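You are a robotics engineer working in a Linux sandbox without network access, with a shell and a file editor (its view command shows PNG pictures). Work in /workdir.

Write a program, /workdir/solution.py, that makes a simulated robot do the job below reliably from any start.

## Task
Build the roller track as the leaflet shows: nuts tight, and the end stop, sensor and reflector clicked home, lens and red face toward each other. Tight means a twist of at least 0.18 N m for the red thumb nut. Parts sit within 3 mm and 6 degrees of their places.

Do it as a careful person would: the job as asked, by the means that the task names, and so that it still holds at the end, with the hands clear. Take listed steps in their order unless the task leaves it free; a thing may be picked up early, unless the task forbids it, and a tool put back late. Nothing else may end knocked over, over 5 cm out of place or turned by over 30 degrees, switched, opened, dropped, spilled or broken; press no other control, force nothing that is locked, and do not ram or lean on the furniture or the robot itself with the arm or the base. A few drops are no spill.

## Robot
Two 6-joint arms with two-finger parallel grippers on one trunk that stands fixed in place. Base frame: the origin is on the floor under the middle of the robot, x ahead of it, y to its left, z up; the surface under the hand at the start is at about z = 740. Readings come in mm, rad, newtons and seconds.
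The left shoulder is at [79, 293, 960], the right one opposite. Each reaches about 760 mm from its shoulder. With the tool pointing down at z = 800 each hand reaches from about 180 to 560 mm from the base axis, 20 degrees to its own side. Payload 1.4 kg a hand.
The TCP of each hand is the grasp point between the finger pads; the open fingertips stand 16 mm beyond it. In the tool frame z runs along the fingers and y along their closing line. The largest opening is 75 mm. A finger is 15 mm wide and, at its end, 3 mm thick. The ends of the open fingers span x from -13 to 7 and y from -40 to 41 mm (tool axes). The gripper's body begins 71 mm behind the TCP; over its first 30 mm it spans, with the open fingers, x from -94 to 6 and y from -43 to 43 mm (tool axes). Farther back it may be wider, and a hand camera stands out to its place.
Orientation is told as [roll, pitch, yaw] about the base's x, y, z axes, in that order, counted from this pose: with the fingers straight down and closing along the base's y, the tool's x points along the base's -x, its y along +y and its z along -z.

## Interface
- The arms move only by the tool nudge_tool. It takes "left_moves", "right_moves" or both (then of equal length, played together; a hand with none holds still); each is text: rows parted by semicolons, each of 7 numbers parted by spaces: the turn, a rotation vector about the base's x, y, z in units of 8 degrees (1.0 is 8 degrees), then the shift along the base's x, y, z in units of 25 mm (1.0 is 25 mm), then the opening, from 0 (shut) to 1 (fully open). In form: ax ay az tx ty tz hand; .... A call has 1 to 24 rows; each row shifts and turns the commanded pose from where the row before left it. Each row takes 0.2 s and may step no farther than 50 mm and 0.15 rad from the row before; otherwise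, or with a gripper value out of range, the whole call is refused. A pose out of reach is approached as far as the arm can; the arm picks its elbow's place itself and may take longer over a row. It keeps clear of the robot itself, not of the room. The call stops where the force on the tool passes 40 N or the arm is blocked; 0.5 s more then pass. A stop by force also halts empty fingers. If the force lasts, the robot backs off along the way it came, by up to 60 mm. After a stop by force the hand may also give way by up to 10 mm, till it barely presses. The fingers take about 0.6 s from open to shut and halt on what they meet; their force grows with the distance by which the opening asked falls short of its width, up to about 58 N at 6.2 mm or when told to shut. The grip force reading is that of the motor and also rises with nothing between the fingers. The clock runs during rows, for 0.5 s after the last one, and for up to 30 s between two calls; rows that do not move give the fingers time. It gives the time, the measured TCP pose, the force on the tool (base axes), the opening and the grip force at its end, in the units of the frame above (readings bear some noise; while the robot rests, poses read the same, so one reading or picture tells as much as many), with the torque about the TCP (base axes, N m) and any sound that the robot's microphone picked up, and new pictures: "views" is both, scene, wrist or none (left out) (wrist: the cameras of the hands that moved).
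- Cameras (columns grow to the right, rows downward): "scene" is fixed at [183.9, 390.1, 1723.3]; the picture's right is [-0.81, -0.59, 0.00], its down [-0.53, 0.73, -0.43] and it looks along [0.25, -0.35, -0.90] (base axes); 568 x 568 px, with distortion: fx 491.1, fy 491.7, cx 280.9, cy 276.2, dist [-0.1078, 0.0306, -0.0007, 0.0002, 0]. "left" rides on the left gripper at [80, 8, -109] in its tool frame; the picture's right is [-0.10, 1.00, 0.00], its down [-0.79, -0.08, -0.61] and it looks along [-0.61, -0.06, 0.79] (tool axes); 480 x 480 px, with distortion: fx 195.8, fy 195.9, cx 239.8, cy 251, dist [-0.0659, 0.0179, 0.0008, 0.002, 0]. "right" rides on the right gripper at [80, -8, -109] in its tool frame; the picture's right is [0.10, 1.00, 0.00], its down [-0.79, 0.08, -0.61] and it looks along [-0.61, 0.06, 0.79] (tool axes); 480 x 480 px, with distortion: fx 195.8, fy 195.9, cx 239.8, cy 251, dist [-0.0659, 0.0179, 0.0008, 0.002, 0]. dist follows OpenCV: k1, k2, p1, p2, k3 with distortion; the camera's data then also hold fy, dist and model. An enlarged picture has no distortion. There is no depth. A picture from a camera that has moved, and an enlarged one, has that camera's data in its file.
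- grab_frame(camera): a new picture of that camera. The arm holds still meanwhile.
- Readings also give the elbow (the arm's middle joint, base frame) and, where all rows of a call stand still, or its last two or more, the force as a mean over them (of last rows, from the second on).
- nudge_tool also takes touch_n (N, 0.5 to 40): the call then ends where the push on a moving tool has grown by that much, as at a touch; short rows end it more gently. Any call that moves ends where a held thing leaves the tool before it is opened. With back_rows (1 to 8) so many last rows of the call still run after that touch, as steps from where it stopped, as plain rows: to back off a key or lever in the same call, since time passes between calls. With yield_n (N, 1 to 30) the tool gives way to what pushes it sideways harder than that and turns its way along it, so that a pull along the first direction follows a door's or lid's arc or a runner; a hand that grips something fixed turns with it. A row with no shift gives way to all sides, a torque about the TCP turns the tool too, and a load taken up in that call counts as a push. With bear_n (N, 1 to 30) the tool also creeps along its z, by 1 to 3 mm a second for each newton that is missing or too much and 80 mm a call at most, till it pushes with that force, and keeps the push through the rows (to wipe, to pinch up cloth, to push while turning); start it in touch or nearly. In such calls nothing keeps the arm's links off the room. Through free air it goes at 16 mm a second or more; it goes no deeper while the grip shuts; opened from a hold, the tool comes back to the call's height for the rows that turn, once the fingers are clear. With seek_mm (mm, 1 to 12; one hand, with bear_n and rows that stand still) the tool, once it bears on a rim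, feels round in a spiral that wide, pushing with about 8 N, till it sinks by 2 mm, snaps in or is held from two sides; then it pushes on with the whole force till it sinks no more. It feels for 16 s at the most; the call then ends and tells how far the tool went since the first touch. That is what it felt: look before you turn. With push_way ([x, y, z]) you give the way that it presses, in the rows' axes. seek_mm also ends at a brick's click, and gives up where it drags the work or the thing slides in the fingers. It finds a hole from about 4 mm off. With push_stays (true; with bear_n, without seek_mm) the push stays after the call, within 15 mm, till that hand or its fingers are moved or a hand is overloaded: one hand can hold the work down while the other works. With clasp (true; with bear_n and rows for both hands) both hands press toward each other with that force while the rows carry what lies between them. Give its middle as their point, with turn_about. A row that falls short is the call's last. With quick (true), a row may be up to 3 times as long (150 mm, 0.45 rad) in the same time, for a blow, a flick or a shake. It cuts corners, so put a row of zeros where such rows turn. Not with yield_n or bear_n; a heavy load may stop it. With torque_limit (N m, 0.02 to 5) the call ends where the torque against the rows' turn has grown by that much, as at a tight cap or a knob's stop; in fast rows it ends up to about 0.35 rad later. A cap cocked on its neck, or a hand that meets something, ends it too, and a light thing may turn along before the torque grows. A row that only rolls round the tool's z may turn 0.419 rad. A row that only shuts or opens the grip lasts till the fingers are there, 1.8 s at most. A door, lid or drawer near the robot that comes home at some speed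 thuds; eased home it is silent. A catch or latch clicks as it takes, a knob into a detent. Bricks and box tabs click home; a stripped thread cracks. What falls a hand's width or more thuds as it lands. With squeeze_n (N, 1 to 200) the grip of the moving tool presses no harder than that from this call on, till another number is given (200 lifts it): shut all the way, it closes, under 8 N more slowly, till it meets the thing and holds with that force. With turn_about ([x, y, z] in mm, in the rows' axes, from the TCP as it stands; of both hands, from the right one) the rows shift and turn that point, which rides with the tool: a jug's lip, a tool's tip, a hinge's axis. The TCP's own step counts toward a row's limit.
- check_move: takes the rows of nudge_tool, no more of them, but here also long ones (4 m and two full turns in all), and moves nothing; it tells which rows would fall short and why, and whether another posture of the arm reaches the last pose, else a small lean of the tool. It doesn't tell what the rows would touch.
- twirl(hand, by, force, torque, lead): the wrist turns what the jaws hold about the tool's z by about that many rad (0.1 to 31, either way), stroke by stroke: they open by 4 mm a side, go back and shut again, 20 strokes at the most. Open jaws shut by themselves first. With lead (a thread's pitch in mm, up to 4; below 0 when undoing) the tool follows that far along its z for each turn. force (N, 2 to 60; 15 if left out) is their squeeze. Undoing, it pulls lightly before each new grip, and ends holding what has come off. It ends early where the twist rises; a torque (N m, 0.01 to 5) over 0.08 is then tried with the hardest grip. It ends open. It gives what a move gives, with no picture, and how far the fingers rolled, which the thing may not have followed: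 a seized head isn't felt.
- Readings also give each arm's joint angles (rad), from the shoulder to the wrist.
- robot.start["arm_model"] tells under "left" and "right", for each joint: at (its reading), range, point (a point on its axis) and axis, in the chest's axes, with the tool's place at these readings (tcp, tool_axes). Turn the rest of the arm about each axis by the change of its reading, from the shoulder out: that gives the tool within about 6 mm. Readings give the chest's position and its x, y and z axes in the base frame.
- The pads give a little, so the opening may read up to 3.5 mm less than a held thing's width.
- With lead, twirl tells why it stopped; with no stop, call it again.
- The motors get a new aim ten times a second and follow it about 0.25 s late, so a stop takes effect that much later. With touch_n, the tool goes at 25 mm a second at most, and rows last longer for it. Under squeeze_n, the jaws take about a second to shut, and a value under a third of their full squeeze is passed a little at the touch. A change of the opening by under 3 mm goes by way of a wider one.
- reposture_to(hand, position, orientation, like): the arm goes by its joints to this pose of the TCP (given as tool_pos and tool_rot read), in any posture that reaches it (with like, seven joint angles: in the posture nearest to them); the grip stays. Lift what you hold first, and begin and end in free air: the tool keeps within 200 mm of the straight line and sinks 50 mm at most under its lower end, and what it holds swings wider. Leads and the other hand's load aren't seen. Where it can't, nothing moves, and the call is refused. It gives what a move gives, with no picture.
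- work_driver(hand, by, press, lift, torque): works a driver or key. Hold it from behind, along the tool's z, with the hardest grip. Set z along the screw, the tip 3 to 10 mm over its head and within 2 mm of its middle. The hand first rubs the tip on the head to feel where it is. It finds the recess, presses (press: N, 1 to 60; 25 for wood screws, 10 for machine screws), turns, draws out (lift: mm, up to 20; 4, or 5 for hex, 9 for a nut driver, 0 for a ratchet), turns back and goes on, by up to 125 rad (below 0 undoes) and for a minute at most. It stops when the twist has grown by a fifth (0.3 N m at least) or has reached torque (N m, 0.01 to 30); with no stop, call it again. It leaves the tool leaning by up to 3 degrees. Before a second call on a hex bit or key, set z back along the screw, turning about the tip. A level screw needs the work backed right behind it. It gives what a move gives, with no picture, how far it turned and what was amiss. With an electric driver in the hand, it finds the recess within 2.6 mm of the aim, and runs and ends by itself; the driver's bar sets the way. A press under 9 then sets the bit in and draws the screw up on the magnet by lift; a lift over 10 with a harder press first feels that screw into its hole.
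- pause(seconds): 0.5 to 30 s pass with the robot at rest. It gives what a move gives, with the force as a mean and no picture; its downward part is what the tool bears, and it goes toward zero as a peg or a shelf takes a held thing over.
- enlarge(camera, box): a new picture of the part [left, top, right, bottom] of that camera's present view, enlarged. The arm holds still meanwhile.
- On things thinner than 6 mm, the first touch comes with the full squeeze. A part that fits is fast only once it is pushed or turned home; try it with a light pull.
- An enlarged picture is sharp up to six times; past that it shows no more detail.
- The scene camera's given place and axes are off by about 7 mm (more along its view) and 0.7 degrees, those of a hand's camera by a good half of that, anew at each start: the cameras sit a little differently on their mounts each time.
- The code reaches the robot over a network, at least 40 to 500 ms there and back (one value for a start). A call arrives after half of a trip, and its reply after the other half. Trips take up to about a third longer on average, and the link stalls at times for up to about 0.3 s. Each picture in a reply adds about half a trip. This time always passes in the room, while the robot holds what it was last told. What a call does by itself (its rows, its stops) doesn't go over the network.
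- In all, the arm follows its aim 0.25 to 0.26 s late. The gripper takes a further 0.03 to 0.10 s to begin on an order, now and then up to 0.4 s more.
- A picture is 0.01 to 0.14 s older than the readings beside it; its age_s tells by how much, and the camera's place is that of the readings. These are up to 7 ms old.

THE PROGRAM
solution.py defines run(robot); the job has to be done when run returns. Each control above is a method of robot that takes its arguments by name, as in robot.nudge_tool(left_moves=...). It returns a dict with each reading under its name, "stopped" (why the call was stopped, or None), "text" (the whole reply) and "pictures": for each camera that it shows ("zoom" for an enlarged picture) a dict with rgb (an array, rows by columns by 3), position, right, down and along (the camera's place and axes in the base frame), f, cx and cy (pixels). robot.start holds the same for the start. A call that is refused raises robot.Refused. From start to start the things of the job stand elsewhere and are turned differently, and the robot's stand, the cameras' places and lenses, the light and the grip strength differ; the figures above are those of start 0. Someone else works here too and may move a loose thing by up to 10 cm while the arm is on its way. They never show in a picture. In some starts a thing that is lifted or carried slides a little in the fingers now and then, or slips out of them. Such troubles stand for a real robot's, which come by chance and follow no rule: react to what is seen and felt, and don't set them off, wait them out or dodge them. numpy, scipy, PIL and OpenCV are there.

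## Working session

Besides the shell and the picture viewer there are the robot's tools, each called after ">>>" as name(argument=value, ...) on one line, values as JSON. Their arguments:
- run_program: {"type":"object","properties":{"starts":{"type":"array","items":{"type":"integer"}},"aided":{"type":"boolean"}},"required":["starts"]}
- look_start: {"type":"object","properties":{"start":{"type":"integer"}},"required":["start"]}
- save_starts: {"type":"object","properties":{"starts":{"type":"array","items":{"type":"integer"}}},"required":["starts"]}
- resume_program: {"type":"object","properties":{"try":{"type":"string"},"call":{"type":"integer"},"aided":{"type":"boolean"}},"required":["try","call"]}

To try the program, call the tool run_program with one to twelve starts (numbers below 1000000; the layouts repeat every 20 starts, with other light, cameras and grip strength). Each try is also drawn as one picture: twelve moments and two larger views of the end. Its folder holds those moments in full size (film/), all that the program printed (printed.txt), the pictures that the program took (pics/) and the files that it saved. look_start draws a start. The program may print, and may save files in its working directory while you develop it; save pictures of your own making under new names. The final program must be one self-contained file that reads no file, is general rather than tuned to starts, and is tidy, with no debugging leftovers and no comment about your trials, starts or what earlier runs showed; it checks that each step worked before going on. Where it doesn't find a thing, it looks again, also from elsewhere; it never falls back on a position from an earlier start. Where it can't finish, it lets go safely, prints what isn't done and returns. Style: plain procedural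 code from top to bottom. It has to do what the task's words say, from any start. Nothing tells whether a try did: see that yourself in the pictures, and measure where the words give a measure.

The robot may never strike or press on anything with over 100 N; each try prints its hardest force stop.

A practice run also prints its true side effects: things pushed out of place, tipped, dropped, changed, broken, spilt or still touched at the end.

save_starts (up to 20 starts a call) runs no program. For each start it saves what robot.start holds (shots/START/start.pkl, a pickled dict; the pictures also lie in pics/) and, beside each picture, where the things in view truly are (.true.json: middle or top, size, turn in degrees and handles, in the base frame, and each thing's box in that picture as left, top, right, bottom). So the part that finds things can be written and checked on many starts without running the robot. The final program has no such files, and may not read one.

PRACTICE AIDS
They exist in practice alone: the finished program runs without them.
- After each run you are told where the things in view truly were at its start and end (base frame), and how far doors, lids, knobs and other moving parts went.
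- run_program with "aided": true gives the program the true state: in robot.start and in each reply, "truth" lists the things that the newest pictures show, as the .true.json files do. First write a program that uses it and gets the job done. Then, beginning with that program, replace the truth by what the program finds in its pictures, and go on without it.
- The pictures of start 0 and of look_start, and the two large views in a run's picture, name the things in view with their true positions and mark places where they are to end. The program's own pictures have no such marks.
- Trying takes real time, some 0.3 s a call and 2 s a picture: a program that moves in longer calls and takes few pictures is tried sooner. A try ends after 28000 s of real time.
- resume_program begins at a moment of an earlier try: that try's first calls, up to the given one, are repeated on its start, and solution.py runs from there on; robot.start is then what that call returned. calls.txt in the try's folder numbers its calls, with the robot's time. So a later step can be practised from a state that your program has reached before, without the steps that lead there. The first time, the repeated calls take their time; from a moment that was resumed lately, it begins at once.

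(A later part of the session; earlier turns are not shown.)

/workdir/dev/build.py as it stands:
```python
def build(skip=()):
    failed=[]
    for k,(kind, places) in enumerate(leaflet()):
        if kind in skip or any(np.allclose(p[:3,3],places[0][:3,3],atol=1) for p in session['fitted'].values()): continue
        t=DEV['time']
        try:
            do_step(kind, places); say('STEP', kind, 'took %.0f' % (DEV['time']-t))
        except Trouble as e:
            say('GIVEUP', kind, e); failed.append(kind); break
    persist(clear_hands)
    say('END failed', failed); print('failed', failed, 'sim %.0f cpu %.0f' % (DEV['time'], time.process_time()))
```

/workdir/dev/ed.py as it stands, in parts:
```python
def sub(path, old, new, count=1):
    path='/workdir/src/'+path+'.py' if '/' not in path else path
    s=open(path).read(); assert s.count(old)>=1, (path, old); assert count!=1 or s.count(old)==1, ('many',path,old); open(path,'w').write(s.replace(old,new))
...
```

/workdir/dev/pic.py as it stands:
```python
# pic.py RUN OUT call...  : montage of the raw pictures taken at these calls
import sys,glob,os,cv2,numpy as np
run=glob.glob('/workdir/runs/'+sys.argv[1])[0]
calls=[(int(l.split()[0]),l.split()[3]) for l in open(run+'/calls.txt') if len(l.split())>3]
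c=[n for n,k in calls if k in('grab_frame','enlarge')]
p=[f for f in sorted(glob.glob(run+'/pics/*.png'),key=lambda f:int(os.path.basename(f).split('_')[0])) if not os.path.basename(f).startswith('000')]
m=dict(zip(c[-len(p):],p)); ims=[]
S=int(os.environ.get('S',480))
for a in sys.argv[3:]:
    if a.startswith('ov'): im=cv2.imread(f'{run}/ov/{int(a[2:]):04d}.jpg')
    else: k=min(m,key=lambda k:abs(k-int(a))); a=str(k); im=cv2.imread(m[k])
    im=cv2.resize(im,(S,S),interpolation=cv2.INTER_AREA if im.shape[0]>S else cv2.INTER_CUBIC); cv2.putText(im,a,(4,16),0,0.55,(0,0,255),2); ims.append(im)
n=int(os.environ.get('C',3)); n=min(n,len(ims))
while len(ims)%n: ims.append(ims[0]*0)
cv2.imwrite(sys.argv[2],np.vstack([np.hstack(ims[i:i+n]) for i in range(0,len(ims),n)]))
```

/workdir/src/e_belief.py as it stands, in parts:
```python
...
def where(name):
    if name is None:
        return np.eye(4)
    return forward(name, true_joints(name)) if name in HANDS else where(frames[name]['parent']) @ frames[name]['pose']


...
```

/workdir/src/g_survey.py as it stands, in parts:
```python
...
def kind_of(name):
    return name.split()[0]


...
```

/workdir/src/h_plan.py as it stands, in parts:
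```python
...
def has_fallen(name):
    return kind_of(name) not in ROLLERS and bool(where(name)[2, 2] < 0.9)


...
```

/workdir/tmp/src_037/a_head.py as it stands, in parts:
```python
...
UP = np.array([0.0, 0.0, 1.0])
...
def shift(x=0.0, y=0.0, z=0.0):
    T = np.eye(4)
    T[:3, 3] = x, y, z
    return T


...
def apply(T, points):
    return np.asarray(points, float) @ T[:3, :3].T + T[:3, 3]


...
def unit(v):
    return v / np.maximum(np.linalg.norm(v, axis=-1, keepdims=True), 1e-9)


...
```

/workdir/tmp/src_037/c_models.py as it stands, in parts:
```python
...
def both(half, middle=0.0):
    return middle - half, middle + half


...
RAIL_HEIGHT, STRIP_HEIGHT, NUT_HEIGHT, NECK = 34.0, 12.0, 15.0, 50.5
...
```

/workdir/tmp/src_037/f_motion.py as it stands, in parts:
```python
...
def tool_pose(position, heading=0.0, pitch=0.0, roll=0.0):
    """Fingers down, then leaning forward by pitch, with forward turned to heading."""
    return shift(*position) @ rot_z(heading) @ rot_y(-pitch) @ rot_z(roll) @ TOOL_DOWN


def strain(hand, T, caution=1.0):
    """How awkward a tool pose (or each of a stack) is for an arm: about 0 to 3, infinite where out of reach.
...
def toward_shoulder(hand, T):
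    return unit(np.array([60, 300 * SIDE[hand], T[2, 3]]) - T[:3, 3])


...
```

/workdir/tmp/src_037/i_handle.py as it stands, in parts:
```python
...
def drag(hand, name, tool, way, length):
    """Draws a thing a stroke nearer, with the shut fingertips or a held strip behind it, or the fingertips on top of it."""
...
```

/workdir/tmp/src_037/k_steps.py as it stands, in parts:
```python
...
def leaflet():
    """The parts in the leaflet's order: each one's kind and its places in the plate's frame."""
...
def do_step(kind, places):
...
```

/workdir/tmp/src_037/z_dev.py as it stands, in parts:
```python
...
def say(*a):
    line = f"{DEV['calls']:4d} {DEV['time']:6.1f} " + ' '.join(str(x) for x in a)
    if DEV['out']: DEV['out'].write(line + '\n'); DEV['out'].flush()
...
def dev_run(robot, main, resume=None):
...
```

```bash
cd /workdir && ls runs/039_start127 runs/039_start127/ov runs/039_start127/pics | head -120; cat runs/039_start127/printed.txt | tail -30; cat src/g_survey.py
```

```text
runs/039_start127:
arrive.pkl
calls.txt
ck
film
film.png
fits.pkl
log.txt
ov
pics
printed.txt
rec.pkl
solution.py

runs/039_start127/ov:
0000.jpg
0001.jpg
0002.jpg
0003.jpg
0004.jpg
0005.jpg
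0006.jpg
0007.jpg
0008.jpg
0009.jpg
0010.jpg
0011.jpg
0012.jpg
0013.jpg
0014.jpg
0015.jpg
0016.jpg
0017.jpg
0018.jpg
0019.jpg
0020.jpg
0021.jpg
0022.jpg
0023.jpg
0024.jpg
0025.jpg
0026.jpg
0027.jpg
0028.jpg
0029.jpg
0030.jpg
0031.jpg
0032.jpg
0033.jpg
0034.jpg
0035.jpg
0036.jpg
0037.jpg
0038.jpg
0039.jpg

runs/039_start127/pics:
161_left.json
161_left.png
163_left.json
163_left.png
170_left.json
170_left.png
173_left.json
173_left.png
175_left.json
175_left.png
181_left.json
181_left.png
184_left.json
184_left.png
190_left.json
190_left.png
192_left.json
192_left.png
196_left.json
196_left.png
205_left.json
205_left.png
208_left.json
208_left.png
209_left.json
209_left.png
211_right.json
211_right.png
212_zoom.json
212_zoom.png
217_left.json
217_left.png
218_zoom.json
218_zoom.png
221_left.json
221_left.png
222_zoom.json
222_zoom.png
225_left.json
225_left.png
226_zoom.json
226_zoom.png
228_left.json
228_left.png
229_zoom.json
229_zoom.png
231_left.json
231_left.png
232_zoom.json
232_zoom.png
234_left.json
234_left.png
235_zoom.json
235_zoom.png
240_zoom.json
240_zoom.png
244_right.json
244_right.png
246_right.json
246_right.png
253_right.json
253_right.png
256_right.json
real 164 s sim 385 cpu 23 troubles 0
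# ---------------------------------------------------------------- finding things

MAP_X, MAP_Y, MAP_CELL = np.arange(240, 1000, 2.5), np.arange(-760, 760, 2.5), 2.5
SURVEY = ((372, 270, 1075, 0, 20, 0), (400, 190, 980, -40, 5, -25), (450, 170, 920, -5, 30, -50), (350, 180, 930, -25, 30, 25),
          (480, 290, 960, -25, 0, -70), (460, 380, 980, -10, 25, 30), (380, 440, 990, 5, 15, -15))


# For each kind: the colours and the height of its top, that top's size, and the turns to try.
KINDS = {'plate': ((GREY,), 12, (339, 215), (0, 180)),
         'holder': ((WOOD,), 6, (190, 70), (0, 180)),
         'cradle': ((WOOD, ORANGE, GREY), 20, (256, 124), (0, 180)),
         'rail': ((BLUE,), 22, (280, 18), (0,)),
         'strip': ((YELLOW,), 8, (280, 17), (0,)),
         'nut': ((RED,), 10, (24, 24), (0,)),
         'steel': ((GREY,), 9, (104, 16), (0,)),
         'orange': ((ORANGE,), 9, (104, 18), (0,)),
         'stop': ((BLACK,), 50, (50, 10), (0,)),
         'reflector': ((BLACK, RED), 66, (23, 12), (0, 180)),
         'sensor': ((YELLOW,), 66, (22, 22), (0, 30, 60))}
ROLLERS, POSTS = ('steel', 'orange'), ('stop', 'sensor', 'reflector')
MODELS = {'plate': plate_model(), 'holder': holder_model(), 'cradle': cradle_model(), 'rail': rail_model(),
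          'strip': strip_model(), 'nut': nut_model(), 'sensor': sensor_model(), 'stop': stop_model(),
          'reflector': reflector_model(), 'steel': roller_model(GREY), 'orange': roller_model(ORANGE)}
STANDS = ('plate', 'holder', 'cradle')
LOOSE = ('rail 1', 'rail 2', 'strip 1', 'strip 2', 'sensor', 'nut 1', 'nut 2', 'nut 3', 'nut 4')


def kind_of(name):
    return name.split()[0]


def riders(name):
    return [thing for thing in things() if frames[thing]['parent'] == name]


def hit_mask(view, bodies):
    """A coarse mask of the pixels that show these bodies."""
    grid = np.stack(np.meshgrid(*(np.arange(2, size, 5) for size in view['size'])), -1)
    hits = cast_rays(rays(view, grid).reshape(-1, 3), bodies)[3].reshape(grid.shape[:2]) >= 0
    return cv2.resize(hits.astype(np.uint8), tuple(view['size'].tolist()))


def unhidden(view):
    """A mask of the pixels that no arm hides."""
    if 'unhidden' not in view:
        view['unhidden'] = 1 - cv2.dilate(hit_mask(view, view['bodies']), np.ones((11, 11)))
    return view['unhidden']


def covered(view, pieces):
    """A mask of the pixels within the outlines of pieces, each of which is a frame and points of it."""
    mask = np.zeros(view['light'].shape, np.uint8)
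    for name, points in pieces:
        pixels = pixels_of(view, name, points)
        if len(pixels):
            outline = cv2.convexHull(np.round(pixels).astype(np.int32))
            cv2.fillConvexPoly(mask, outline, 1)
            cv2.polylines(mask, [outline], True, 1, 5)
    return mask


def evidence(view, colours):
    """A map of how much a view shows these colours, and a mask of where no arm or known thing accounts for them."""
    maps, pieces = {colour: view['maps'][colour] for colour in colours}, []
    for thing in things():
        model, stand = frames[thing]['model'], frames[thing]['parent']
        if thing == 'plate':
            pieces += [(thing, solid['corners']) for solid in model['solids'][1:]]
        elif model['colours'] & set(colours) and (stand not in ('cradle', 'holder') or frames[stand]['model']):
            pieces.append((thing, model['points'][::3]))
    if GREY in colours and 'plate' in things():    # on the plate, steel shows by its shading alone
        points = MODELS['plate']['points']
        plate = covered(view, [('plate', points[points[:, 2] == PLATE_TOP])])
        shading = ramp(cv2.morphologyEx(view['light'], cv2.MORPH_GRADIENT, np.ones((5, 5))), 0.06, 0.15)
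        table = hit_mask(view, [(frames['table']['model'], relative('table', view['frame']))])
        bars = covered(view, [(bar, frames[bar]['model']['points'][::3]) for bar in things('rail') + things('strip')])
        bare = table & 1 - plate
        wood = covered(view, [('cradle', MODELS['cradle']['points'][::3])] * ('cradle' in things()))
        paper = cv2.morphologyEx(bare & 1 - wood & (view['maps'][GREEN] < 0.5), cv2.MORPH_OPEN, np.ones((25, 25)))
        maps[GREY] = maps[GREY] * (cv2.erode(bare & 1 - paper, np.ones((7, 7))) + shading * cv2.erode(plate & 1 - bars, np.ones((15, 15))))
    return np.max(list(maps.values()), axis=0).astype(np.float32), (unhidden(view) * (1 - covered(view, pieces))).astype(np.float32)


def top_view(views, colours, height):
    """A map of how much the views agree to see these colours at a height above the table."""
    cells = np.stack([*np.meshgrid(MAP_X[::4], MAP_Y[::4], indexing='ij'), np.zeros((len(MAP_X) // 4, len(MAP_Y) // 4))], -1)
    cells += (1.5 * MAP_CELL, 1.5 * MAP_CELL, where('table')[2, 3] + height)
    total, weights = 0, 0
    for view in views:
        camera = where(view['frame'])
        seen = apply(inverse(camera), cells)
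        pixels = project(view, seen)
        usable = inside(view, pixels, 2) & (seen[..., 2] > 0.4 * np.linalg.norm(seen, axis=2))
        sharpness = ((camera[2, 3] - cells[..., 2]) / (seen ** 2).sum(2) * 300) ** 2
        weight = cv2.erode(usable.astype(np.uint8), np.ones((3, 3))) * np.minimum(sharpness, 0.6)
        weight, pixels = (cv2.resize(a.astype(np.float32), None, fx=4, fy=4) for a in (weight, pixels))
        shown, open_to_view = evidence(view, colours)
        weight = weight * lookup(open_to_view, pixels)
        total = total + weight * lookup(shown, pixels)
        weights = weights + weight
    return total / (weights + 0.02)


def map_cells(T, length, width):
    """The cells of the map within a rectangle round the pose T."""
    x, y = MAP_X[:, None] - T[0, 3], MAP_Y[None] - T[1, 3]
    return (np.abs(x * T[0, 0] + y * T[1, 0]) < length / 2) & (np.abs(x * T[0, 1] + y * T[1, 1]) < width / 2)


def best_rectangle(image, length, width, rim):
    """The score and pose of the rectangle that is fullest inside and emptiest round its rim."""
    best = 0.0, np.eye(4)
    half = int(np.hypot(length / 2 + rim, width / 2 + rim) / MAP_CELL) + 1
    x, y = MAP_CELL * np.mgrid[-half:half + 1, -half:half + 1]
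    for yaw in np.arange(0, 180, 3 if length > 5 * width else 6 if length > width else 180):
        c, s = rot_z(yaw)[:2, 0]
        outside = np.maximum(np.abs(x * c + y * s) - length / 2, np.abs(y * c - x * s) - width / 2)
        core, ring = ramp(outside, 1.5, -1.5), (outside > 2) & (outside < rim)
        score = cv2.filter2D(image, -1, (core / core.sum() - ring / ring.sum()).astype(np.float32), borderType=cv2.BORDER_CONSTANT)
        i, j = np.unravel_index(score.argmax(), score.shape)
        if score[i, j] > best[0]:
            best = score[i, j], shift(MAP_X[i], MAP_Y[j]) @ rot_z(yaw)
    return best


def best_views(views, name, count, points=None):
    """Those views that show a thing, or these points of a frame, largest."""
    points, sizes = (frames[name]['model']['points'] if points is None else points)[::5], []
    for view in views:
        pixels = pixels_of(view, name, points)
        pixels = pixels[inside(view, pixels)]
        shown = lookup(unhidden(view), pixels[None]).sum() / len(points) if len(pixels) else 0
        eye = where(view['frame'])[:3, 3] - apply(where(name), points).mean(0)
        sizes.append(shown * eye[2] / (eye @ eye))
    return [views[k] for k in np.argsort(sizes)[::-1][:count] if sizes[k] > max(sizes) / count]


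def agreement(views, names, marks=0.0):
    """How much of the things' outlines their best views confirm; holes and marks count by the weight marks."""
    fits = [try_fit(view, name) for name in names for view in best_views(views, name, 3)]
    found = np.array([mark for fit in fits for mark in fit['marks']])
    share = sum(fit['share'] * fit['count'] for fit in fits) / (5 + sum(fit['count'] for fit in fits))
    return share + marks * (found - 0.5).sum() / (len(found) + 5)


def lay(name, pose):
    """Enters a thing as lying on the table, roughly at this pose."""
    put(name, 'table', pose, LYING, MODELS[kind_of(name)])
    if name == 'plate':
        doubt(name, (15, 15, 0, 0, 0, 0.06))
        if not on_the_table(apply(where(name), (0, -107.5, 0)), 38):
            frames[name]['model'] = plate_model(HAND)
    if name == 'sensor':
        doubt(name, (0, 0, 3, 0, 0, 0.2))
    if name == 'holder' and 'stop' not in frames:
        put('stop', name, shift(65, 0, 6) @ rot_z(90), (0.5, 0.5, 0.3, 0.02, 0.02, 0.02), MODELS['stop'])
        put('reflector', name, shift(-70, 0, 6) @ rot_z(-90), (0.5, 0.5, 0.3, 0.02, 0.02, 0.04), MODELS['reflector'])


def find(name, views, near=None):
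    """Looks for a thing on the table, anywhere or near a place, and measures it in the views."""
    colours, height, (length, width), turns = KINDS[kind_of(name)]
    if name in frames:
        frames[name]['model'] = None
    image = top_view(views, colours, height)
    if near is not None:
        image *= map_cells(near, length + 260, length + 260)
    note('map', name, image)
    for _ in range(3):
        score, pose = best_rectangle(image, length, width, 8 + width / 6)
        if score < 0.15:
            break
        pose, scores = shift(0, 0, height * (kind_of(name) in ROLLERS)) @ pose, []
        for turn in turns:
            lay(name, pose @ rot_z(turn))
            scores.append(agreement(views, [name] + riders(name)))
        note('candidate', name, score, pose, scores)
        if max(scores) > 0.5:
            lay(name, pose @ rot_z(turns[np.argmax(scores)]))
            for thing in [name] + riders(name):
                for view in best_views(views, thing, 14 if thing == 'plate' else 6):
                    measure(view, thing, view['frame'])
            return True
        frames[name]['model'] = None
        image *= ~map_cells(pose, length, width + 10)
    return False


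def on_the_table(points, margin):
    """Which of these points are over the table, and so far from its edges."""
    planes = frames['table']['model']['solids'][0]['planes']
    sides = planes[np.abs(planes[:, 2]) < 0.5]
    return (apply(inverse(where('table')), points) @ sides[:, :3].T + sides[:, 3]).max(-1) < -margin


def float_of(points):
    """How high the lowest of these points (or of each set of them) in the table's frame is above table or plate."""
    on_plate = np.all(np.abs(apply(relative('table', 'plate'), points)[..., :2]) < (165, 103), axis=-1)
    return (points[..., 2] - PLATE_TOP * on_plate).min(-1)


def poses_within(views, name, seed):
    """Poses of a thing round a seed, lying any way, that keep it within its colours in all these views; the best first."""
    model, (_, height, (length, _), _) = MODELS[kind_of(name)], KINDS[kind_of(name)]
    middle = height * UP * (kind_of(name) not in ROLLERS)
    points = model['points'][::len(model['points']) // 40] - middle
    points = np.vstack([points, points[::2] / 2])
    radii = np.sqrt(np.mean(points ** 2, axis=0) @ (1 - np.eye(3)))
    cameras, outsides = [relative('table', view['frame']) for view in views], []
    for view in views:
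        shown, open_to_view = evidence(view, model['colours'] - {MARK})
        mask = (shown * open_to_view > 0.5).astype(np.uint8)
        outside = cv2.distanceTransform(1 - mask, cv2.DIST_L2, 3) - cv2.distanceTransform(mask, cv2.DIST_L2, 3)
        outsides.append(np.sqrt(np.maximum(np.where(open_to_view, outside, np.minimum(outside, 2)), -2) + 4))

    def misfit(turns, places):
        placed = np.einsum('nij,pj->npi', turns, points) + places[:, None]
        outside = [lookup(image, project(view, apply(T, placed))).mean(1) for view, image, T in zip(views, outsides, cameras)]
        lowest = float_of(placed)
        return np.mean(outside, axis=0) + 0.05 * np.maximum(-lowest, 0) + 0.003 * lowest - 0.6 * np.abs(turns[:, 2]).max(1) ** 2

    random, count = np.random.default_rng(0), 80 if length > 100 else 200
    rolled = [(seed @ rot_x(roll))[:3, :3] for roll in np.linspace(0, 360, count)]
    turns = np.array(rolled) if length > 100 else Rotation.from_quat(random.normal(size=(count, 4))).as_matrix()
    places, misfits = np.tile(seed[:3, 3], (count, 1)), np.full(count, np.inf)
    for step in np.geomspace(6, 0.4, 400):
        twists = random.normal(0, np.minimum(step / radii, 0.15), (count, 3))
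        tried = turns @ Rotation.from_rotvec(twists).as_matrix(), random.normal(places, step)
        scores = misfit(*tried)
        better = scores < misfits
        turns[better], places[better], misfits[better] = tried[0][better], tried[1][better], scores[better]
    poses = np.tile(np.eye(4), (count, 1, 1))
    poses[:, :3, :3], poses[:, :3, 3] = turns, places - turns @ middle
    return [most_upright(name, pose) for pose in poses[np.argsort(misfits)]]


def most_upright(name, pose):
    """Of the poses in which a thing looks the same, the one that is nearest to upright."""
    if kind_of(name) in ROLLERS:
        return pose @ spin(0, np.arctan2(-pose[2, 1], pose[2, 2]))
    if kind_of(name) == 'nut':
        return pose @ spin(2, np.arctan2(pose[2, 1], pose[2, 0]) - np.pi / 2)
    if kind_of(name) in ('strip', 'stop') and pose[2, 2] < 0:
        return pose @ shift(0, 0, MODELS[kind_of(name)]['solids'][0]['corners'][:, 2].max()) @ rot_x(180)
    return pose


def supposing(name, pose, views):
    """How likely a thing lies near this pose, and the pose that the views give it then; the belief stays as it was."""
    model = MODELS[kind_of(name)]
    for _ in range(2):
        kept = [(entry, dict(entry)) for entry in (*frames.values(), *arms.values(), session)]
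        session['cov'] = session['cov'].copy()
        put(name, 'table', pose, TUMBLED, model)
        for view in views:
            fit = try_fit(view, name)
            absorb(relative_slopes(name, view['frame']), fit['information'], fit['pull'])
        score, pose = agreement(views, [name], 0.25), frames[name]['pose']
        for entry, before in kept:
            entry.update(before)
    lowest = float_of(apply(pose, model['points']))
    score -= 0.2 * (name in POSTS and pose[2, 2] < -0.7)
    return score - 0.2 * ramp(lowest, -1.5, -6) - 0.08 * ramp(lowest, 1.5, 5) + 0.06 * ramp(pose[2, 2], 0.9, 1), pose


def place_found(name, pose):
    """Enters a part as lying flat on the table, or else as resting on whatever is nearest of table, plate and stands."""
    pose, model = most_upright(name, pose), MODELS[kind_of(name)]
    level = 9 * (kind_of(name) in ROLLERS)
    if pose[2, 2] > 0.98 and abs(pose[2, 3] - level) < 3 and apply(pose, model['points'])[:, 2].max() < model['points'][:, 2].max() + level + 4:
        lay(name, shift(*pose[:2, 3], level) @ rot_z(yaw_of(pose)))
        return
    put(name, 'table', pose, TUMBLED, model)
    for stand in ('plate', 'cradle') if kind_of(name) == 'steel' else ():
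        if np.all(np.abs(relative(name, stand)[:2, 3]) < np.array(KINDS[stand][2]) / 2):
            tie(name, stand)


def free_notches(name, stand):
    """The poses of a roller in those notches of the cradle, or of the rails on the plate, that hold no other one."""
    xs, height = (CRADLE_NOTCHES, CRADLE_HEIGHT) if stand == 'cradle' else (NOTCHES, ROLLER_HEIGHT)
    taken = np.array([where(thing)[:3, 3] for thing in things() if kind_of(thing) in ROLLERS and thing != name])
    poses = [where(stand) @ shift(x, 0, height) @ rot_z(90) for x in xs]
    return [pose for pose in poses if np.linalg.norm(taken - pose[:3, 3], axis=1).min() > 15]


def find_tumbled(name, views, near=None):
    """Looks for a part that may lie any way up and on top of other things, and measures it in the views."""
    colours, _, (length, width), _ = KINDS[kind_of(name)]
    frames[name]['model'], guesses = None, [(0.5, None, None)]
    cells = np.stack(np.meshgrid(MAP_X, MAP_Y, [TABLE], indexing='ij'), -1)[:, :, 0]
    area = on_the_table(cells, 0) * (1.0 if near is None else ramp(np.linalg.norm(cells - near[:3, 3], axis=2), length + 300, length / 2 + 60))
    images = {height: top_view(views, colours, height) for height in (8, 20, 32, 46, 62, 80)}
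    for pose in free_notches(name, 'cradle') + free_notches(name, 'plate') if kind_of(name) in ROLLERS else ():
        best = best_views(views, 'table', 4, apply(inverse(where('table')) @ pose, MODELS[kind_of(name)]['points']))
        score, fitted = supposing(name, inverse(where('table')) @ pose, best)
        guesses.append((score + 0.07, fitted, best))
        note('notch', name, pose[:3, 3], guesses[-1][0], len(best))
    for _ in range(3):
        seeds = [(*best_rectangle(image * area, length, width, 8 + width / 6), height) for height, image in images.items()]
        fullness, seed, height = max(seeds, key=lambda seed: seed[0])
        if fullness < 0.15 or max(guess[0] for guess in guesses) > 0.8:
            break
        area = area * ~map_cells(seed, length + 20, width + 20)
        best, tried = best_views(views, 'table', 4, apply(seed, MODELS[kind_of(name)]['points'])), []
        for pose in poses_within(best, name, shift(0, 0, height) @ seed) if len(best) > 1 else ():
            if len(tried) < 7 and all(pose[2, :3] @ T[2, :3] < 0.9 for T in tried):
                tried.append(pose)
                guesses.append((*supposing(name, pose, best), best))
                note('guess', name, fullness, height, pose[:3, 3], pose[2, :3], guesses[-1][0], guesses[-1][1][:3, 3], guesses[-1][1][2, :3])
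        if tried and kind_of(name) == 'steel' and tried[0][2, 2] > 0.85:    # among grey things its edges tell little
            guesses.append((0.35 + 0.35 * fullness, tried[0], best))
    _, pose, best = max(guesses, key=lambda guess: guess[0])
    if pose is not None:
        place_found(name, pose)
        for view in best:
            measure(view, name, view['frame'], ())
    return pose is not None


def find_rollers(views):
    """Tells the rollers in the cradle by their colour."""
    orange = top_view(views, (ORANGE,), 22)
    poses = [shift(x, 0, CRADLE_HEIGHT) @ rot_z(90) for x in CRADLE_NOTCHES]
    order = np.argsort([-orange[map_cells(where('cradle') @ pose, 80, 10)].mean() for pose in poses])
    names = ['orange 1', 'orange 2'] + [f'steel {k}' for k in range(1, 6)]
    for name, notch in zip(names, order):
        put(name, 'cradle', poses[notch], (0.6, 2, 0.2, 0.003, 0.001, 0.01), MODELS[kind_of(name)])
    for name in names:
        for view in best_views(views, name, 2):
            measure(view, name, view['frame'])


def find_table(views):
    green = cv2.morphologyEx((top_view(views, (GREEN,), 0) > 0.6).astype(np.uint8), cv2.MORPH_OPEN, np.ones((7, 7)))
    outline = max(cv2.findContours(green, cv2.RETR_EXTERNAL, cv2.CHAIN_APPROX_SIMPLE)[0], key=cv2.contourArea)
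    frames['table']['model'] = table_model(cv2.boxPoints(cv2.minAreaRect(outline))[:, ::-1] * MAP_CELL + (MAP_X[0], MAP_Y[0]))


def survey(hands=HANDS, aside=0):
    """Views of the whole table."""
    views = []
    for x, y, z, heading, pitch, roll in SURVEY:
        follow({hand: route(hand, tool_pose((x - aside, (y + aside) * SIDE[hand], z), heading * SIDE[hand], pitch + aside / 3,
                                            roll * SIDE[hand])) for hand in hands})
        views += [snap(hand) for hand in hands]
    return views


def overview(target):
    """Views of a place from several sides."""
    hand, poses = viewpoints(target, 3)
    views = []
    for pose in poses:
        travel(hand, pose)
        views.append(snap(hand))
        for stand in [stand for stand in STANDS if stand in things()]:
            measure(views[-1], stand)
    return views


def find_again(name):
    """Looks for a thing at its last place, round there or where it fell, and over the whole table.  Tells whether it has moved."""
    near, seek = session['lost'].setdefault(name, where(name)), find if name in STANDS else find_tumbled
    views = overview(np.r_[near[:2, 3], TABLE + 15])
    moved = name not in things() or sum(bool(measure(view, name, view['frame'], ())) for view in views) < 2
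    if moved:
        session['faced'].discard(name)
        if not (seek(name, views, near) or seek(name, survey()) and seek(name, overview(where(name)[:3, 3]), where(name))):
            raise Trouble(f'the {name} is lost')
    del session['lost'][name]
    note('FOUND', name, moved, where(name)[:3, 3], where(name)[2, :3])
    return moved


def find_everything():
    for aside in (0, 30):
        views = survey(HANDS, aside)
        for view in views[:4]:
            measure_fingers(view)
        if 'plate' in things() or find('plate', views):
            find_table(views)
            for name in ('holder', 'cradle') + LOOSE:
                if name not in things() and find(name, views) and name == 'cradle':
                    find_rollers(views)
        missing = [name for name in STANDS + LOOSE if name not in things()]
        if not missing:
            return
    raise Trouble('not found: ' + ', '.join(missing))
```

```bash
cd /workdir && ls runs/039_start127/pics | grep png | tail -14; S=480 C=4 python dev/pic.py 039_start127 tmp/m.png ov28 ov30 ov32 ov34 ov36 ov37 ov38 ov39
```

```text
231_left.png
232_zoom.png
234_left.png
235_zoom.png
240_zoom.png
244_right.png
246_right.png
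253_right.png
256_right.png
260_right.png
262_right.png
264_right.png
266_right.png
273_right.png
```

View /workdir/tmp/m.png

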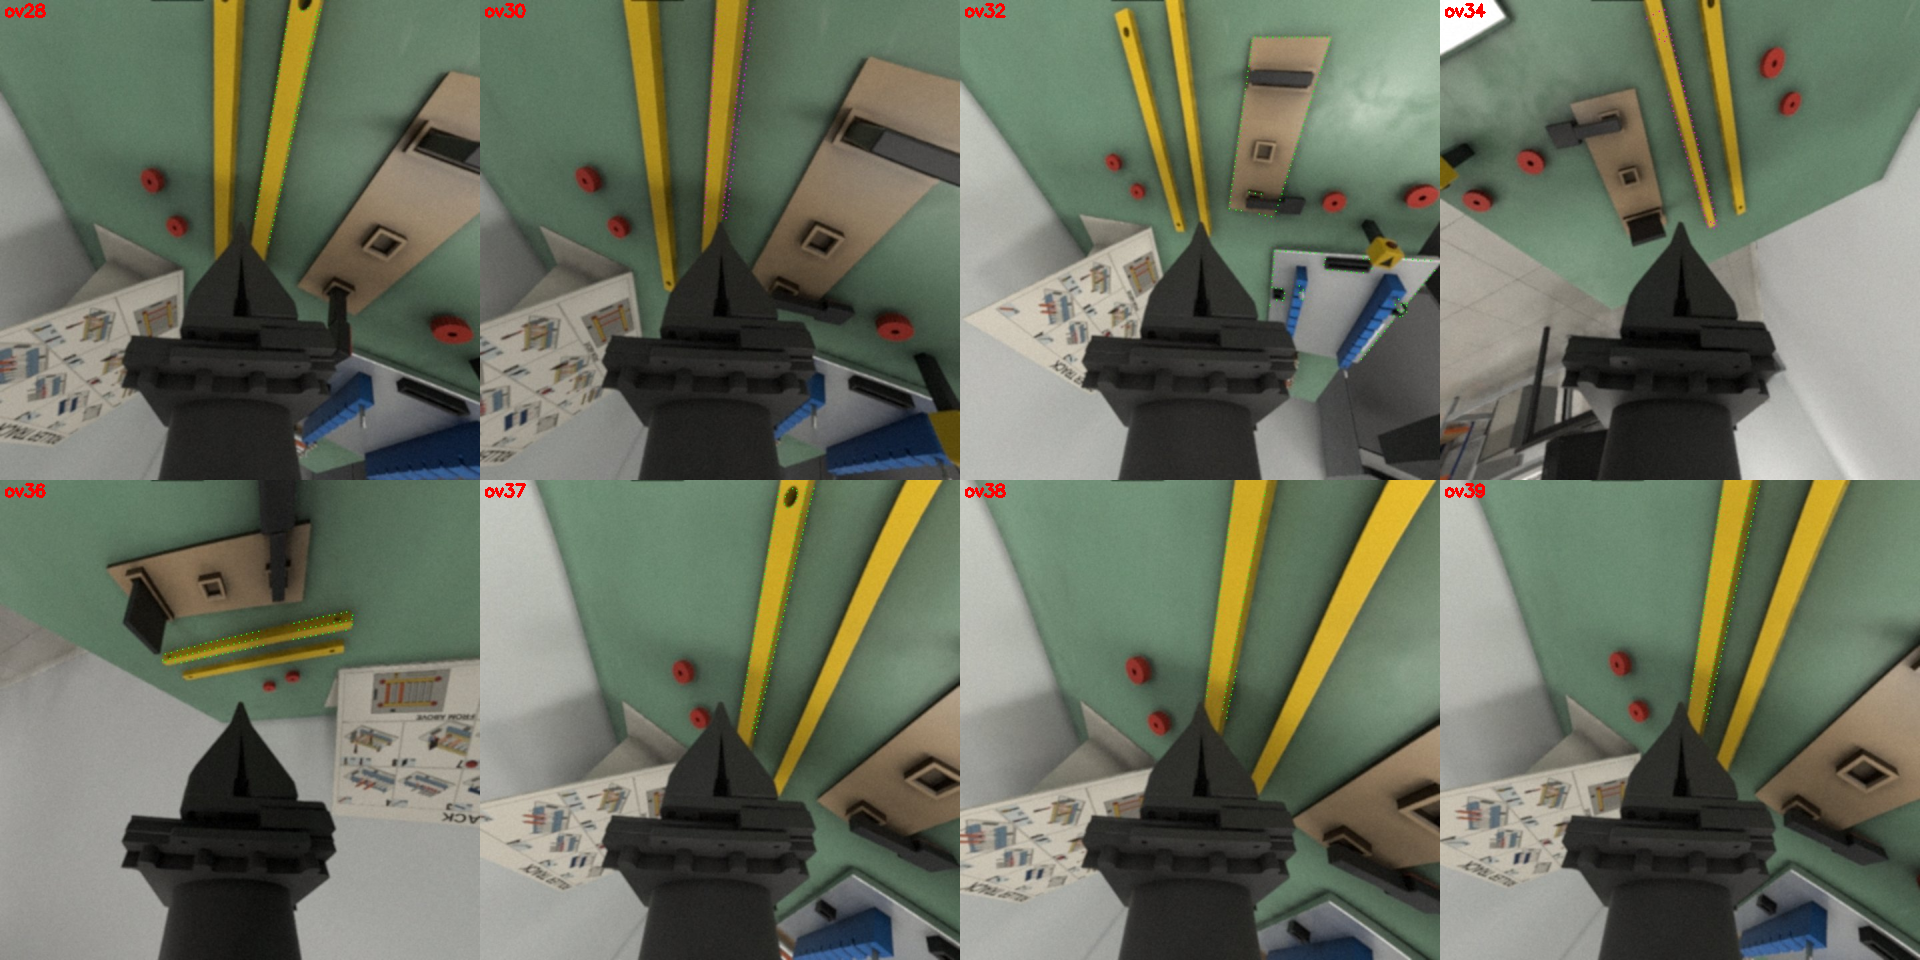

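```bash
cd /workdir && python - <<'E'
import sys; sys.path.insert(0,'dev')
from ed import sub
sub('h_plan', """        if kind_of(name) == 'strip' and has_fallen(name):
            tips = [top]
""", """        if kind_of(name) == 'strip':
            tips = [top] if has_fallen(name) else tips[:1]
""")
sub('h_plan', """    It is hooked from behind, or else pressed on its top.  An upright rail is pressed on its top's far edge and
    has to go aslant lest it tips; a strip on its side is pressed in the middle so that it does tip.\"\"\"""",
"""    It is hooked from behind; a lying rail may also be pressed on its top.  An upright rail is pressed on its top's
    far edge and has to go aslant lest it tips; a strip on its side is pressed on top so that it does tip.\"\"\"""")
E
W=200 ./lg.sh 038_start127 125 260; ls runs/038_start127/ck; cat src/z_dev.py
```

```text
 126  195.9 home rail 1 0 [[-1.14, -0.85, 4.82], [-1.14, -0.68, 4.31]]
 129  198.1 home rail 1 0 [[-0.15, -0.22, 0.31], [-0.15, -0.08, 0.48]]
 133  203.7 FITTED rail 1 True [[-0.17, 0.15, 0.1], [-0.17, 0.17, 0.22]]
 133  203.7 CHECKPOINT rail 1 fitted resume at 132
 133  203.7 drag left rail 2 [795.23, 227.42, 740.29] [-0.46, 0.89, -0.0] 80 68.0 0.47
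 139  217.4 touch rail 2 [-2.45, -0.63, -5.1, -0.01, 0.02, 0.0] [-2.9, -1.2, 6.8]
 149  240.1 CALL reposture_to {hand: left, position: [685.7878643706556, 300.3637234313755, 936.1138566537021], like: [0.02504670357758196, 0.8739583866922493, 0.0, 0.9380883115789683, 0.5969001296465
 152  242.9 guess rail 2 0.41082378330309094 20 [775.46, 235.57, 13.12] [0.0, 0.99, -0.15] 0.5818727631346563 [778.13, 234.87, 7.08] [0.01, 1.0, -0.03]
 152  242.9 guess rail 2 0.41082378330309094 20 [807.36, 234.47, 8.09] [-0.0, -0.97, 0.24] 0.8691622581171735 [812.72, 234.62, 6.48] [0.0, -1.0, 0.01]
 152  242.9 guess rail 2 0.41082378330309094 20 [783.05, 236.65, 1.21] [0.0, -0.14, 0.99] 0.7199077767150442 [784.54, 232.51, 2.34] [0.01, -0.22, 0.98]
 152  242.9 guess rail 2 0.41082378330309094 20 [784.62, 253.3, 35.5] [0.0, 0.18, -0.98] 0.6097222222222223 [778.99, 263.77, 36.22] [0.0, 0.24, -0.97]
 152  242.9 FOUND rail 2 True [814.15, 234.41, 747.19] [-0.0, -1.0, 0.01]
 152  242.9 dragged rail 2 71.85792389023433 [814.15, 234.41, 747.19] 86.22813074201657
 152  242.9 TROUBLE there is no way to fetch the rail 2 
 159  268.7 guess rail 2 0.44934761296348 20 [812.46, 235.77, 8.14] [-0.0, -0.98, 0.18] 0.792616293800217 [813.86, 235.5, 5.82] [0.0, -1.0, 0.02]
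 159  268.7 guess rail 2 0.44934761296348 20 [778.02, 236.32, 13.01] [-0.0, 0.99, -0.15] 0.6014394534048065 [779.3, 237.23, 7.15] [0.01, 1.0, -0.02]
 159  268.7 guess rail 2 0.44934761296348 20 [789.23, 236.8, 1.69] [0.0, -0.2, 0.98] 0.4754047089873154 [789.82, 234.78, 0.64] [0.06, -0.2, 0.98]
 159  268.7 guess rail 2 0.44934761296348 20 [786.17, 232.12, 34.8] [0.0, 0.12, -0.99] 0.5159297023775882 [789.22, 236.46, 30.37] [0.01, -0.04, -1.0]
 159  268.7 guess rail 2 0.7830698960800356 20 [811.37, 235.66, 8.11] [0.0, -0.99, 0.16] 0.8432419629817999 [813.93, 235.59, 5.75] [-0.0, -1.0, 0.02]
 159  268.7 guess rail 2 0.7830698960800356 20 [777.27, 234.91, 13.59] [0.0, 0.99, -0.16] 0.6694432566036829 [778.79, 236.38, 8.01] [0.01, 1.0, -0.02]
 159  268.7 guess rail 2 0.7830698960800356 20 [788.82, 236.88, 2.07] [0.0, -0.22, 0.98] 0.48665074269951963 [789.91, 234.51, 1.42] [0.06, -0.21, 0.98]
 159  268.7 guess rail 2 0.7830698960800356 20 [785.92, 232.0, 34.98] [0.0, 0.13, -0.99] 0.5516502885327732 [789.11, 237.41, 30.9] [0.01, -0.03, -1.0]
 159  268.7 FOUND rail 2 True [814.39, 235.51, 745.53] [-0.0, -1.0, 0.02]
 159  268.7 TROUBLE there is no way to fetch the rail 2 
 166  303.0 guess rail 2 0.5071028619130257 20 [811.64, 233.45, 7.95] [0.0, -0.97, 0.23] 0.8598214285714286 [815.37, 234.99, 6.83] [0.0, -1.0, 0.01]
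 166  303.0 guess rail 2 0.5071028619130257 20 [779.86, 235.3, 13.33] [-0.0, 0.99, -0.15] 0.7550818882466281 [780.37, 236.63, 8.88] [0.01, 1.0, -0.02]
 166  303.0 guess rail 2 0.5071028619130257 20 [791.62, 235.43, 1.88] [0.0, -0.23, 0.97] 0.5737856731107163 [795.24, 237.1, 3.23] [-0.02, -0.33, 0.95]
 166  303.0 guess rail 2 0.5071028619130257 20 [786.49, 236.59, 34.93] [-0.0, 0.2, -0.98] 0.5373322823578635 [786.26, 234.75, 33.07] [0.02, 0.3, -0.95]
 166  303.0 FOUND rail 2 True [815.58, 234.93, 747.25] [0.0, -1.0, 0.01]
 166  303.0 TROUBLE there is no way to fetch the rail 2 
 173  327.0 guess rail 2 0.5005919992674431 20 [776.1, 245.05, 14.35] [0.0, 0.98, -0.19] 0.6822222045041403 [779.38, 237.59, 6.73] [-0.0, 1.0, -0.02]
 173  327.0 guess rail 2 0.5005919992674431 20 [810.3, 230.41, 8.09] [-0.0, -0.98, 0.19] 0.8677525644545505 [814.57, 233.92, 5.76] [-0.0, -1.0, 0.01]
 173  327.0 guess rail 2 0.5005919992674431 20 [788.81, 236.23, 2.46] [0.0, -0.3, 0.95] 0.6909027967756658 [784.09, 233.19, 4.18] [0.02, -0.17, 0.99]
 173  327.0 guess rail 2 0.5005919992674431 20 [779.05, 250.06, 35.06] [0.0, 0.29, -0.96] 0.5257816471129639 [785.08, 236.34, 31.22] [-0.01, 0.21, -0.98]
 173  327.0 FOUND rail 2 True [814.92, 234.0, 746.01] [-0.0, -1.0, 0.0]
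 173  327.0 TROUBLE there is no way to fetch the rail 2 
 180  354.1 guess rail 2 0.4916231972028573 32 [812.96, 235.63, 7.91] [-0.0, -0.98, 0.21] 0.8389777080679565 [814.39, 235.03, 6.19] [0.0, -1.0, 0.01]
 180  354.1 guess rail 2 0.4916231972028573 32 [778.41, 242.14, 14.02] [-0.0, 0.98, -0.18] 0.766798418972332 [778.89, 238.24, 8.2] [0.0, 1.0, -0.02]
 180  354.1 guess rail 2 0.4916231972028573 32 [789.37, 238.99, 2.12] [-0.0, -0.25, 0.97] 0.4894825952343873 [787.0, 234.64, 0.75] [0.03, -0.15, 0.99]
 180  354.1 guess rail 2 0.4916231972028573 32 [779.64, 249.14, 34.83] [-0.0, 0.36, -0.93] 0.5574316751337708 [786.02, 237.93, 32.3] [0.02, 0.05, -1.0]
 180  354.1 FOUND rail 2 True [814.5, 234.95, 746.61] [0.0, -1.0, 0.01]
 180  354.1 TROUBLE there is no way to fetch the rail 2 
 187  378.1 guess rail 2 0.47036332387392704 20 [812.77, 234.72, 8.35] [-0.0, -0.99, 0.14] 0.7945011431272128 [814.92, 235.23, 6.15] [-0.0, -1.0, 0.01]
 187  378.1 guess rail 2 0.47036332387392704 20 [778.12, 235.41, 13.53] [-0.0, 0.99, -0.17] 0.6766633828970148 [779.37, 236.36, 8.03] [0.01, 1.0, -0.02]
 187  378.1 guess rail 2 0.47036332387392704 20 [791.03, 236.47, 2.05] [0.0, -0.21, 0.98] 0.49025794254579375 [789.78, 232.19, 0.57] [0.03, -0.2, 0.98]
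 187  378.1 guess rail 2 0.47036332387392704 20 [785.23, 245.39, 35.01] [0.0, 0.22, -0.98] 0.4922723050199858 [786.28, 238.03, 31.6] [-0.01, 0.25, -0.97]
 187  378.1 guess rail 2 0.8108776934448612 20 [811.8, 234.29, 8.08] [0.0, -0.98, 0.18] 0.8040987617549639 [814.94, 235.22, 5.95] [-0.0, -1.0, 0.02]
 187  378.1 guess rail 2 0.8108776934448612 20 [776.95, 238.89, 14.63] [0.0, 0.98, -0.19] 0.7275459999670635 [779.36, 236.87, 8.1] [0.01, 1.0, -0.02]
 187  378.1 guess rail 2 0.8108776934448612 20 [791.35, 237.26, 2.48] [0.0, -0.27, 0.96] 0.47132282043506935 [790.3, 234.75, 0.02] [0.05, -0.18, 0.98]
 187  378.1 guess rail 2 0.8108776934448612 20 [787.04, 243.98, 34.79] [-0.0, 0.14, -0.99] 0.583117241035864 [788.89, 237.13, 30.99] [0.01, -0.02, -1.0]
 187  378.1 FOUND rail 2 True [815.09, 235.08, 746.66] [-0.0, -1.0, 0.01]
 187  378.1 TROUBLE there is no way to fetch the rail 2 
 194  410.1 guess rail 2 0.4905679459273528 20 [812.72, 233.77, 8.01] [-0.0, -0.98, 0.22] 0.8618094971565237 [814.93, 234.36, 6.51] [0.0, -1.0, 0.01]
 194  410.1 guess rail 2 0.4905679459273528 20 [779.17, 237.0, 13.68] [0.0, 0.99, -0.17] 0.7370172892478546 [779.66, 237.1, 8.2] [0.0, 1.0, -0.02]
 194  410.1 guess rail 2 0.4905679459273528 20 [791.0, 237.47, 2.91] [-0.0, -0.31, 0.95] 0.5376970402021234 [788.45, 238.95, 0.24] [-0.0, -0.12, 0.99]
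 194  410.1 guess rail 2 0.4905679459273528 20 [781.27, 250.92, 35.3] [0.0, 0.3, -0.95] 0.5019026682838084 [782.06, 240.09, 33.78] [-0.04, 0.24, -0.97]
 194  410.1 FOUND rail 2 True [815.12, 234.39, 746.97] [0.0, -1.0, 0.01]
 194  410.1 TROUBLE there is no way to fetch the rail 2 
 201  441.9 guess rail 2 0.4757352640227448 8 [813.09, 235.13, 7.98] [-0.0, -0.99, 0.16] 0.8607805649415025 [814.58, 235.22, 6.02] [0.0, -1.0, 0.02]
 201  441.9 guess rail 2 0.4757352640227448 8 [778.99, 237.28, 12.4] [0.0, 0.99, -0.12] 0.7472027566624673 [779.34, 237.43, 7.87] [0.01, 1.0, -0.02]
 201  441.9 guess rail 2 0.4757352640227448 8 [791.26, 238.47, 2.43] [0.0, -0.26, 0.96] 0.4668176381793542 [787.23, 237.08, 4.49] [0.07, -0.21, 0.97]
 201  441.9 guess rail 2 0.4757352640227448 8 [787.56, 238.33, 35.09] [0.0, 0.14, -0.99] 0.5176292501164417 [789.4, 236.3, 30.75] [0.02, -0.06, -1.0]
 201  441.9 FOUND rail 2 True [814.75, 235.07, 746.47] [0.0, -1.0, 0.02]
 201  441.9 TROUBLE there is no way to fetch the rail 2 
 202  460.1 END
109.pkl
132.pkl
19.pkl
89.pkl
import pickle, time, traceback, os
np.set_printoptions(precision=2, suppress=True, linewidth=200)
DEV = {'calls': 0, 'log': [], 'time': 0, 'pics': 0, 'last': None, 'out': None, 'rec': [], 'moved': 0, 'fits': [], 'usual': set()}
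def say(*a):
    line = f"{DEV['calls']:4d} {DEV['time']:6.1f} " + ' '.join(str(x) for x in a)
    if DEV['out']: DEV['out'].write(line + '\n'); DEV['out'].flush()
def dev_overlay(view, name, fit):
    if DEV['last'] is None or DEV['last'][0] is not view:
        dev_flush()
        DEV['last'] = [view, cv2.resize(view['rgb'].astype(np.uint8)[..., ::-1], (720, 720), interpolation=cv2.INTER_CUBIC), DEV['pics']]
        DEV['pics'] += 1
    im, k = DEV['last'][1], 720 / view['size'][0]
    if name in frames and frames[name]['model']:
        pts = edge_samples(view, frames[name]['model'], fit['pose'], surroundings(view, name), 6)[0]
        for x, y in np.round((project(view, apply(fit['pose'], pts)) + .5) * k - .5).astype(int):
            if 0 <= x < 720 and 0 <= y < 720: im[y:y + 2, x:x + 2] = (0, 255, 0) if fit['share'] >= 0.6 and fit['support'] >= 0.3 else (255, 0, 255)
    return DEV['last'][2]
def dev_flush():
    if DEV['last'] is not None:
        os.makedirs('ov', exist_ok=True); cv2.imwrite(f"ov/{DEV['last'][2]:04d}.jpg", DEV['last'][1], [cv2.IMWRITE_JPEG_QUALITY, 85])
def note(kind, *a):
    if not DEV['out'] or kind == 'map': return
    if kind == 'TROUBLE': DEV['troubles'] = DEV.get('troubles', 0) + 1
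    if kind == 'fit':
        view, name, fit = a
        if 'fitted' in session:
            say('  fit', name, 'ov%d' % dev_overlay(view, name, fit), 'share %.2f sup %.2f n %d surprise %.1f slack %d' % (fit['share'], fit['support'], fit['count'], fit['surprise'], fit['slack']))
    elif kind == 'arrive':
        hand, before, goal, pushes = a; arm = arms[hand]
        DEV['log'].append((DEV['calls'], hand, before, goal, true_joints(hand), arm['aim'].copy(), arm['read'].copy(), arm['way'].copy(), bool(pushes)))
        say('  arrive', hand[0], 'push' if pushes else 'free', 'move', np.round(gap(forward(hand, goal), forward(hand, before))[:3]), 'off', gap(where(hand), forward(hand, goal))[:3], 'dq', np.round(1000 * (true_joints(hand) - goal)).astype(int), 'F', arm['force'])
    elif kind == 'held': say(kind, a[0], a[1][:3, 3], np.round(Rotation.from_matrix(a[1][:3, :3]).as_euler('xyz', degrees=True), 1))
    elif kind == 'candidate': say(kind, a[0], '%.2f' % a[1], a[2][:2, 3], np.array(a[3]))
    else: say(kind, *[np.round(x, 2).tolist() if isinstance(x, np.ndarray) else x for x in a])
def checkpoint(label):
    if DEV['out']:
        say('CHECKPOINT', label, 'resume at', DEV['moved']); os.makedirs('ck', exist_ok=True)
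        slim = {k: {**f, 'model': (f['model'] if k == 'table' else bool(f['model']))} for k, f in frames.items()}
        pickle.dump((slim, arms, {k: v for k, v in session.items() if k != 'robot'}, DEV['moved']), open(f"ck/{DEV['moved']}.pkl", 'wb'))
def dev_load(robot):
    import glob
    q = np.r_[read_joints(robot.start, 'left'), read_joints(robot.start, 'right')]
    def far(path):
        a = pickle.load(open(path, 'rb'))[1]
        return np.abs(np.r_[a['left']['read'], a['right']['read']] - q).max()
    path = min(sorted(glob.glob('/workdir/runs/*/ck/*.pkl'), reverse=True), key=lambda p: round(far(p), 5))
    f, a, s, calls = pickle.load(open(path, 'rb'))
    frames.clear(); frames.update({k: {**v, 'model': v['model'] if k == 'table' else MODELS[kind_of(k)] if v['model'] else None} for k, v in f.items()})
    arms.update(a); session.update({'turned': {}, 'lenses': {}, 'lost': {}, **s}); DEV['calls'] = DEV['moved'] = calls; DEV['path'] = path
    say('LOADED', path, far(path))
class Counted:
    def __init__(s, robot): s.robot, s.start, s.Refused = robot, robot.start, robot.Refused
    def __getattr__(s, k):
        def f(**kw):
            if DEV['time'] > DEV.get('limit', 4300): raise RuntimeError('TOO LONG')
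            r = getattr(s.robot, k)(**kw); DEV['calls'] += 1; DEV['time'] = r.get('time_s', DEV['time'])
            if 'time_s' in r and 'left_tool_pos' in r: DEV['moved'] = DEV['calls']
            DEV['rec'].append((DEV['calls'], k, kw, {a: b for a, b in r.items() if a != 'pictures'}))
            extra = [l for l in r['text'].split('\n') if l.strip() and not l.startswith(('left_', 'right_', 'chest', 'time_s')) and 'joints allow a turn' not in l]
            if k not in ('grab_frame', 'enlarge') and (k != 'nudge_tool' or set(kw) - {'left_moves', 'right_moves', 'quick', 'squeeze_n'} or not set(extra) <= DEV['usual']):
                say('CALL', k, {a: b if 'moves' not in a else b.count(';') + 1 for a, b in kw.items()}, '->', r['stopped'], '|', ' / '.join(extra)[:600], [x for x in r if not x.startswith(('left_', 'right_', 'chest')) and 'joints allow' not in x and x not in ('time_s', 'text', 'stopped', 'pictures')])
            return r
        return f
_fit_model = fit_model
def fit_model(view, model, guess, spread, others):
    fit = _fit_model(view, model, guess, spread, others)
    if DEV['out'] and DEV['calls'] > 21:
        key = lambda m: next((k for k, v in MODELS.items() if v is m), m)
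        DEV['fits'].append((DEV['calls'], view['hand'], session['casts'][view['hand']], key(model), guess, spread.astype(np.float32), [(key(m), T.astype(np.float32)) for m, T in others], {k: v for k, v in fit.items() if k != 'information'}))
    return fit
def dev_run(robot, main, resume=None):
    DEV['out'] = open('log.txt', 'w'); t = time.time()
    robot = Counted(robot)
    try:
        if resume:
            dev_load(robot); session['robot'] = robot
        main(robot)
    except Exception:
        say(traceback.format_exc()); print(traceback.format_exc()[-150:])
    dev_flush(); pickle.dump(DEV['log'], open('arrive.pkl', 'wb')); pickle.dump(DEV['rec'], open('rec.pkl', 'wb')); pickle.dump(DEV['fits'], open('fits.pkl', 'wb')); say('END'); print('real %.0f s sim %.0f cpu %.0f' % (time.time() - t, DEV['time'], time.process_time()), 'troubles', DEV.get('troubles', 0))
```

```bash
cd /workdir && git log --oneline 2>/dev/null | head -3; sed -n '/^def drag_plans/,/^def too_far/p' tmp/src_037/h_plan.py; cat dev/build.py > dev/s8.py; cat >> dev/s8.py <<'E'
def main(robot):
    name, hand = 'rail 2', 'left'
    pose = where(name)
    inward, across = toward_shoulder(hand, pose), unit(np.cross(UP, pose[:3, 0]))
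    across *= np.sign(across @ inward)
    tip = apply(pose, (12, 0, RAIL_HEIGHT + 2)) - 4 * across
    opts = [tool_pose(tip, np.degrees(np.arctan2(-inward[1], -inward[0])), 68, roll) @ shift(0, 0, -16) for roll in both(90)]
    tool = min(opts, key=lambda T: strain(hand, T))
    drag(hand, name, tool, unit(np.array([-0.46, 0.89, 0])), 80)
    say('STATE', where(name)[:3, 3], where(name)[2, :3])
    kind, places = leaflet()[1]
    do_step(kind, places)
def run(robot): dev_run(robot, main, True)
E
./mk.sh s8
```

```text
def drag_plans(name):
    """Ways to draw a far strip or rail nearer with shut fingertips, the best first, as (hand, tool pose, way).

    It is hooked from behind; an upright rail is pressed on its top, and has to go aslant lest it tips.
    A strip on its side is pressed on its top so that it does tip."""
    pose, plans = where(name), []
    points = apply(pose, frames[name]['model']['points'])
    middle = (points.min(0) + points.max(0)) / 2
    for hand in HANDS:
        inward, across = toward_shoulder(hand, pose), unit(np.cross(UP, pose[:3, 0]))
        across *= np.sign(across @ inward)
        ways, back, tip = [across], across, middle - (np.ptp(points @ across) / 2 + 5) * across
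        if kind_of(name) == 'rail' and not has_fallen(name):
            ways, back, tip = [unit(across + 1.7 * sign * pose[:3, 0]) for sign in (1, -1)], inward, apply(pose, (12, 0, RAIL_HEIGHT + 2)) - 4 * across
        if kind_of(name) == 'strip' and has_fallen(name):
            tip = np.r_[middle[:2], points[:, 2].max() + 2]
        for roll in both(90):
            tools = [tool_pose(tip, np.degrees(np.arctan2(-back[1], -back[0])), pitch, roll) @ shift(0, 0, -16) for pitch in range(8, 72, 3)]
            costs = strain(hand, np.array(tools)) + (np.arange(8, 72, 3) / 50) ** 2
            usable = [k for k in np.nonzero(costs < np.inf)[0][:7] if movable(hindering(tools[k], name))]
            for k in {*usable[:1], *sorted(usable, key=lambda k: costs[k])[:1]}:
                plans += [(costs[k] - 2 * way @ inward, hand, tools[k], way) for way in ways]
    return [plan[1:] for plan in sorted(plans, key=lambda plan: plan[0])]


def too_far(nut):
undefined: []
unused: ['build', 'run', 'sigmas_of']
```

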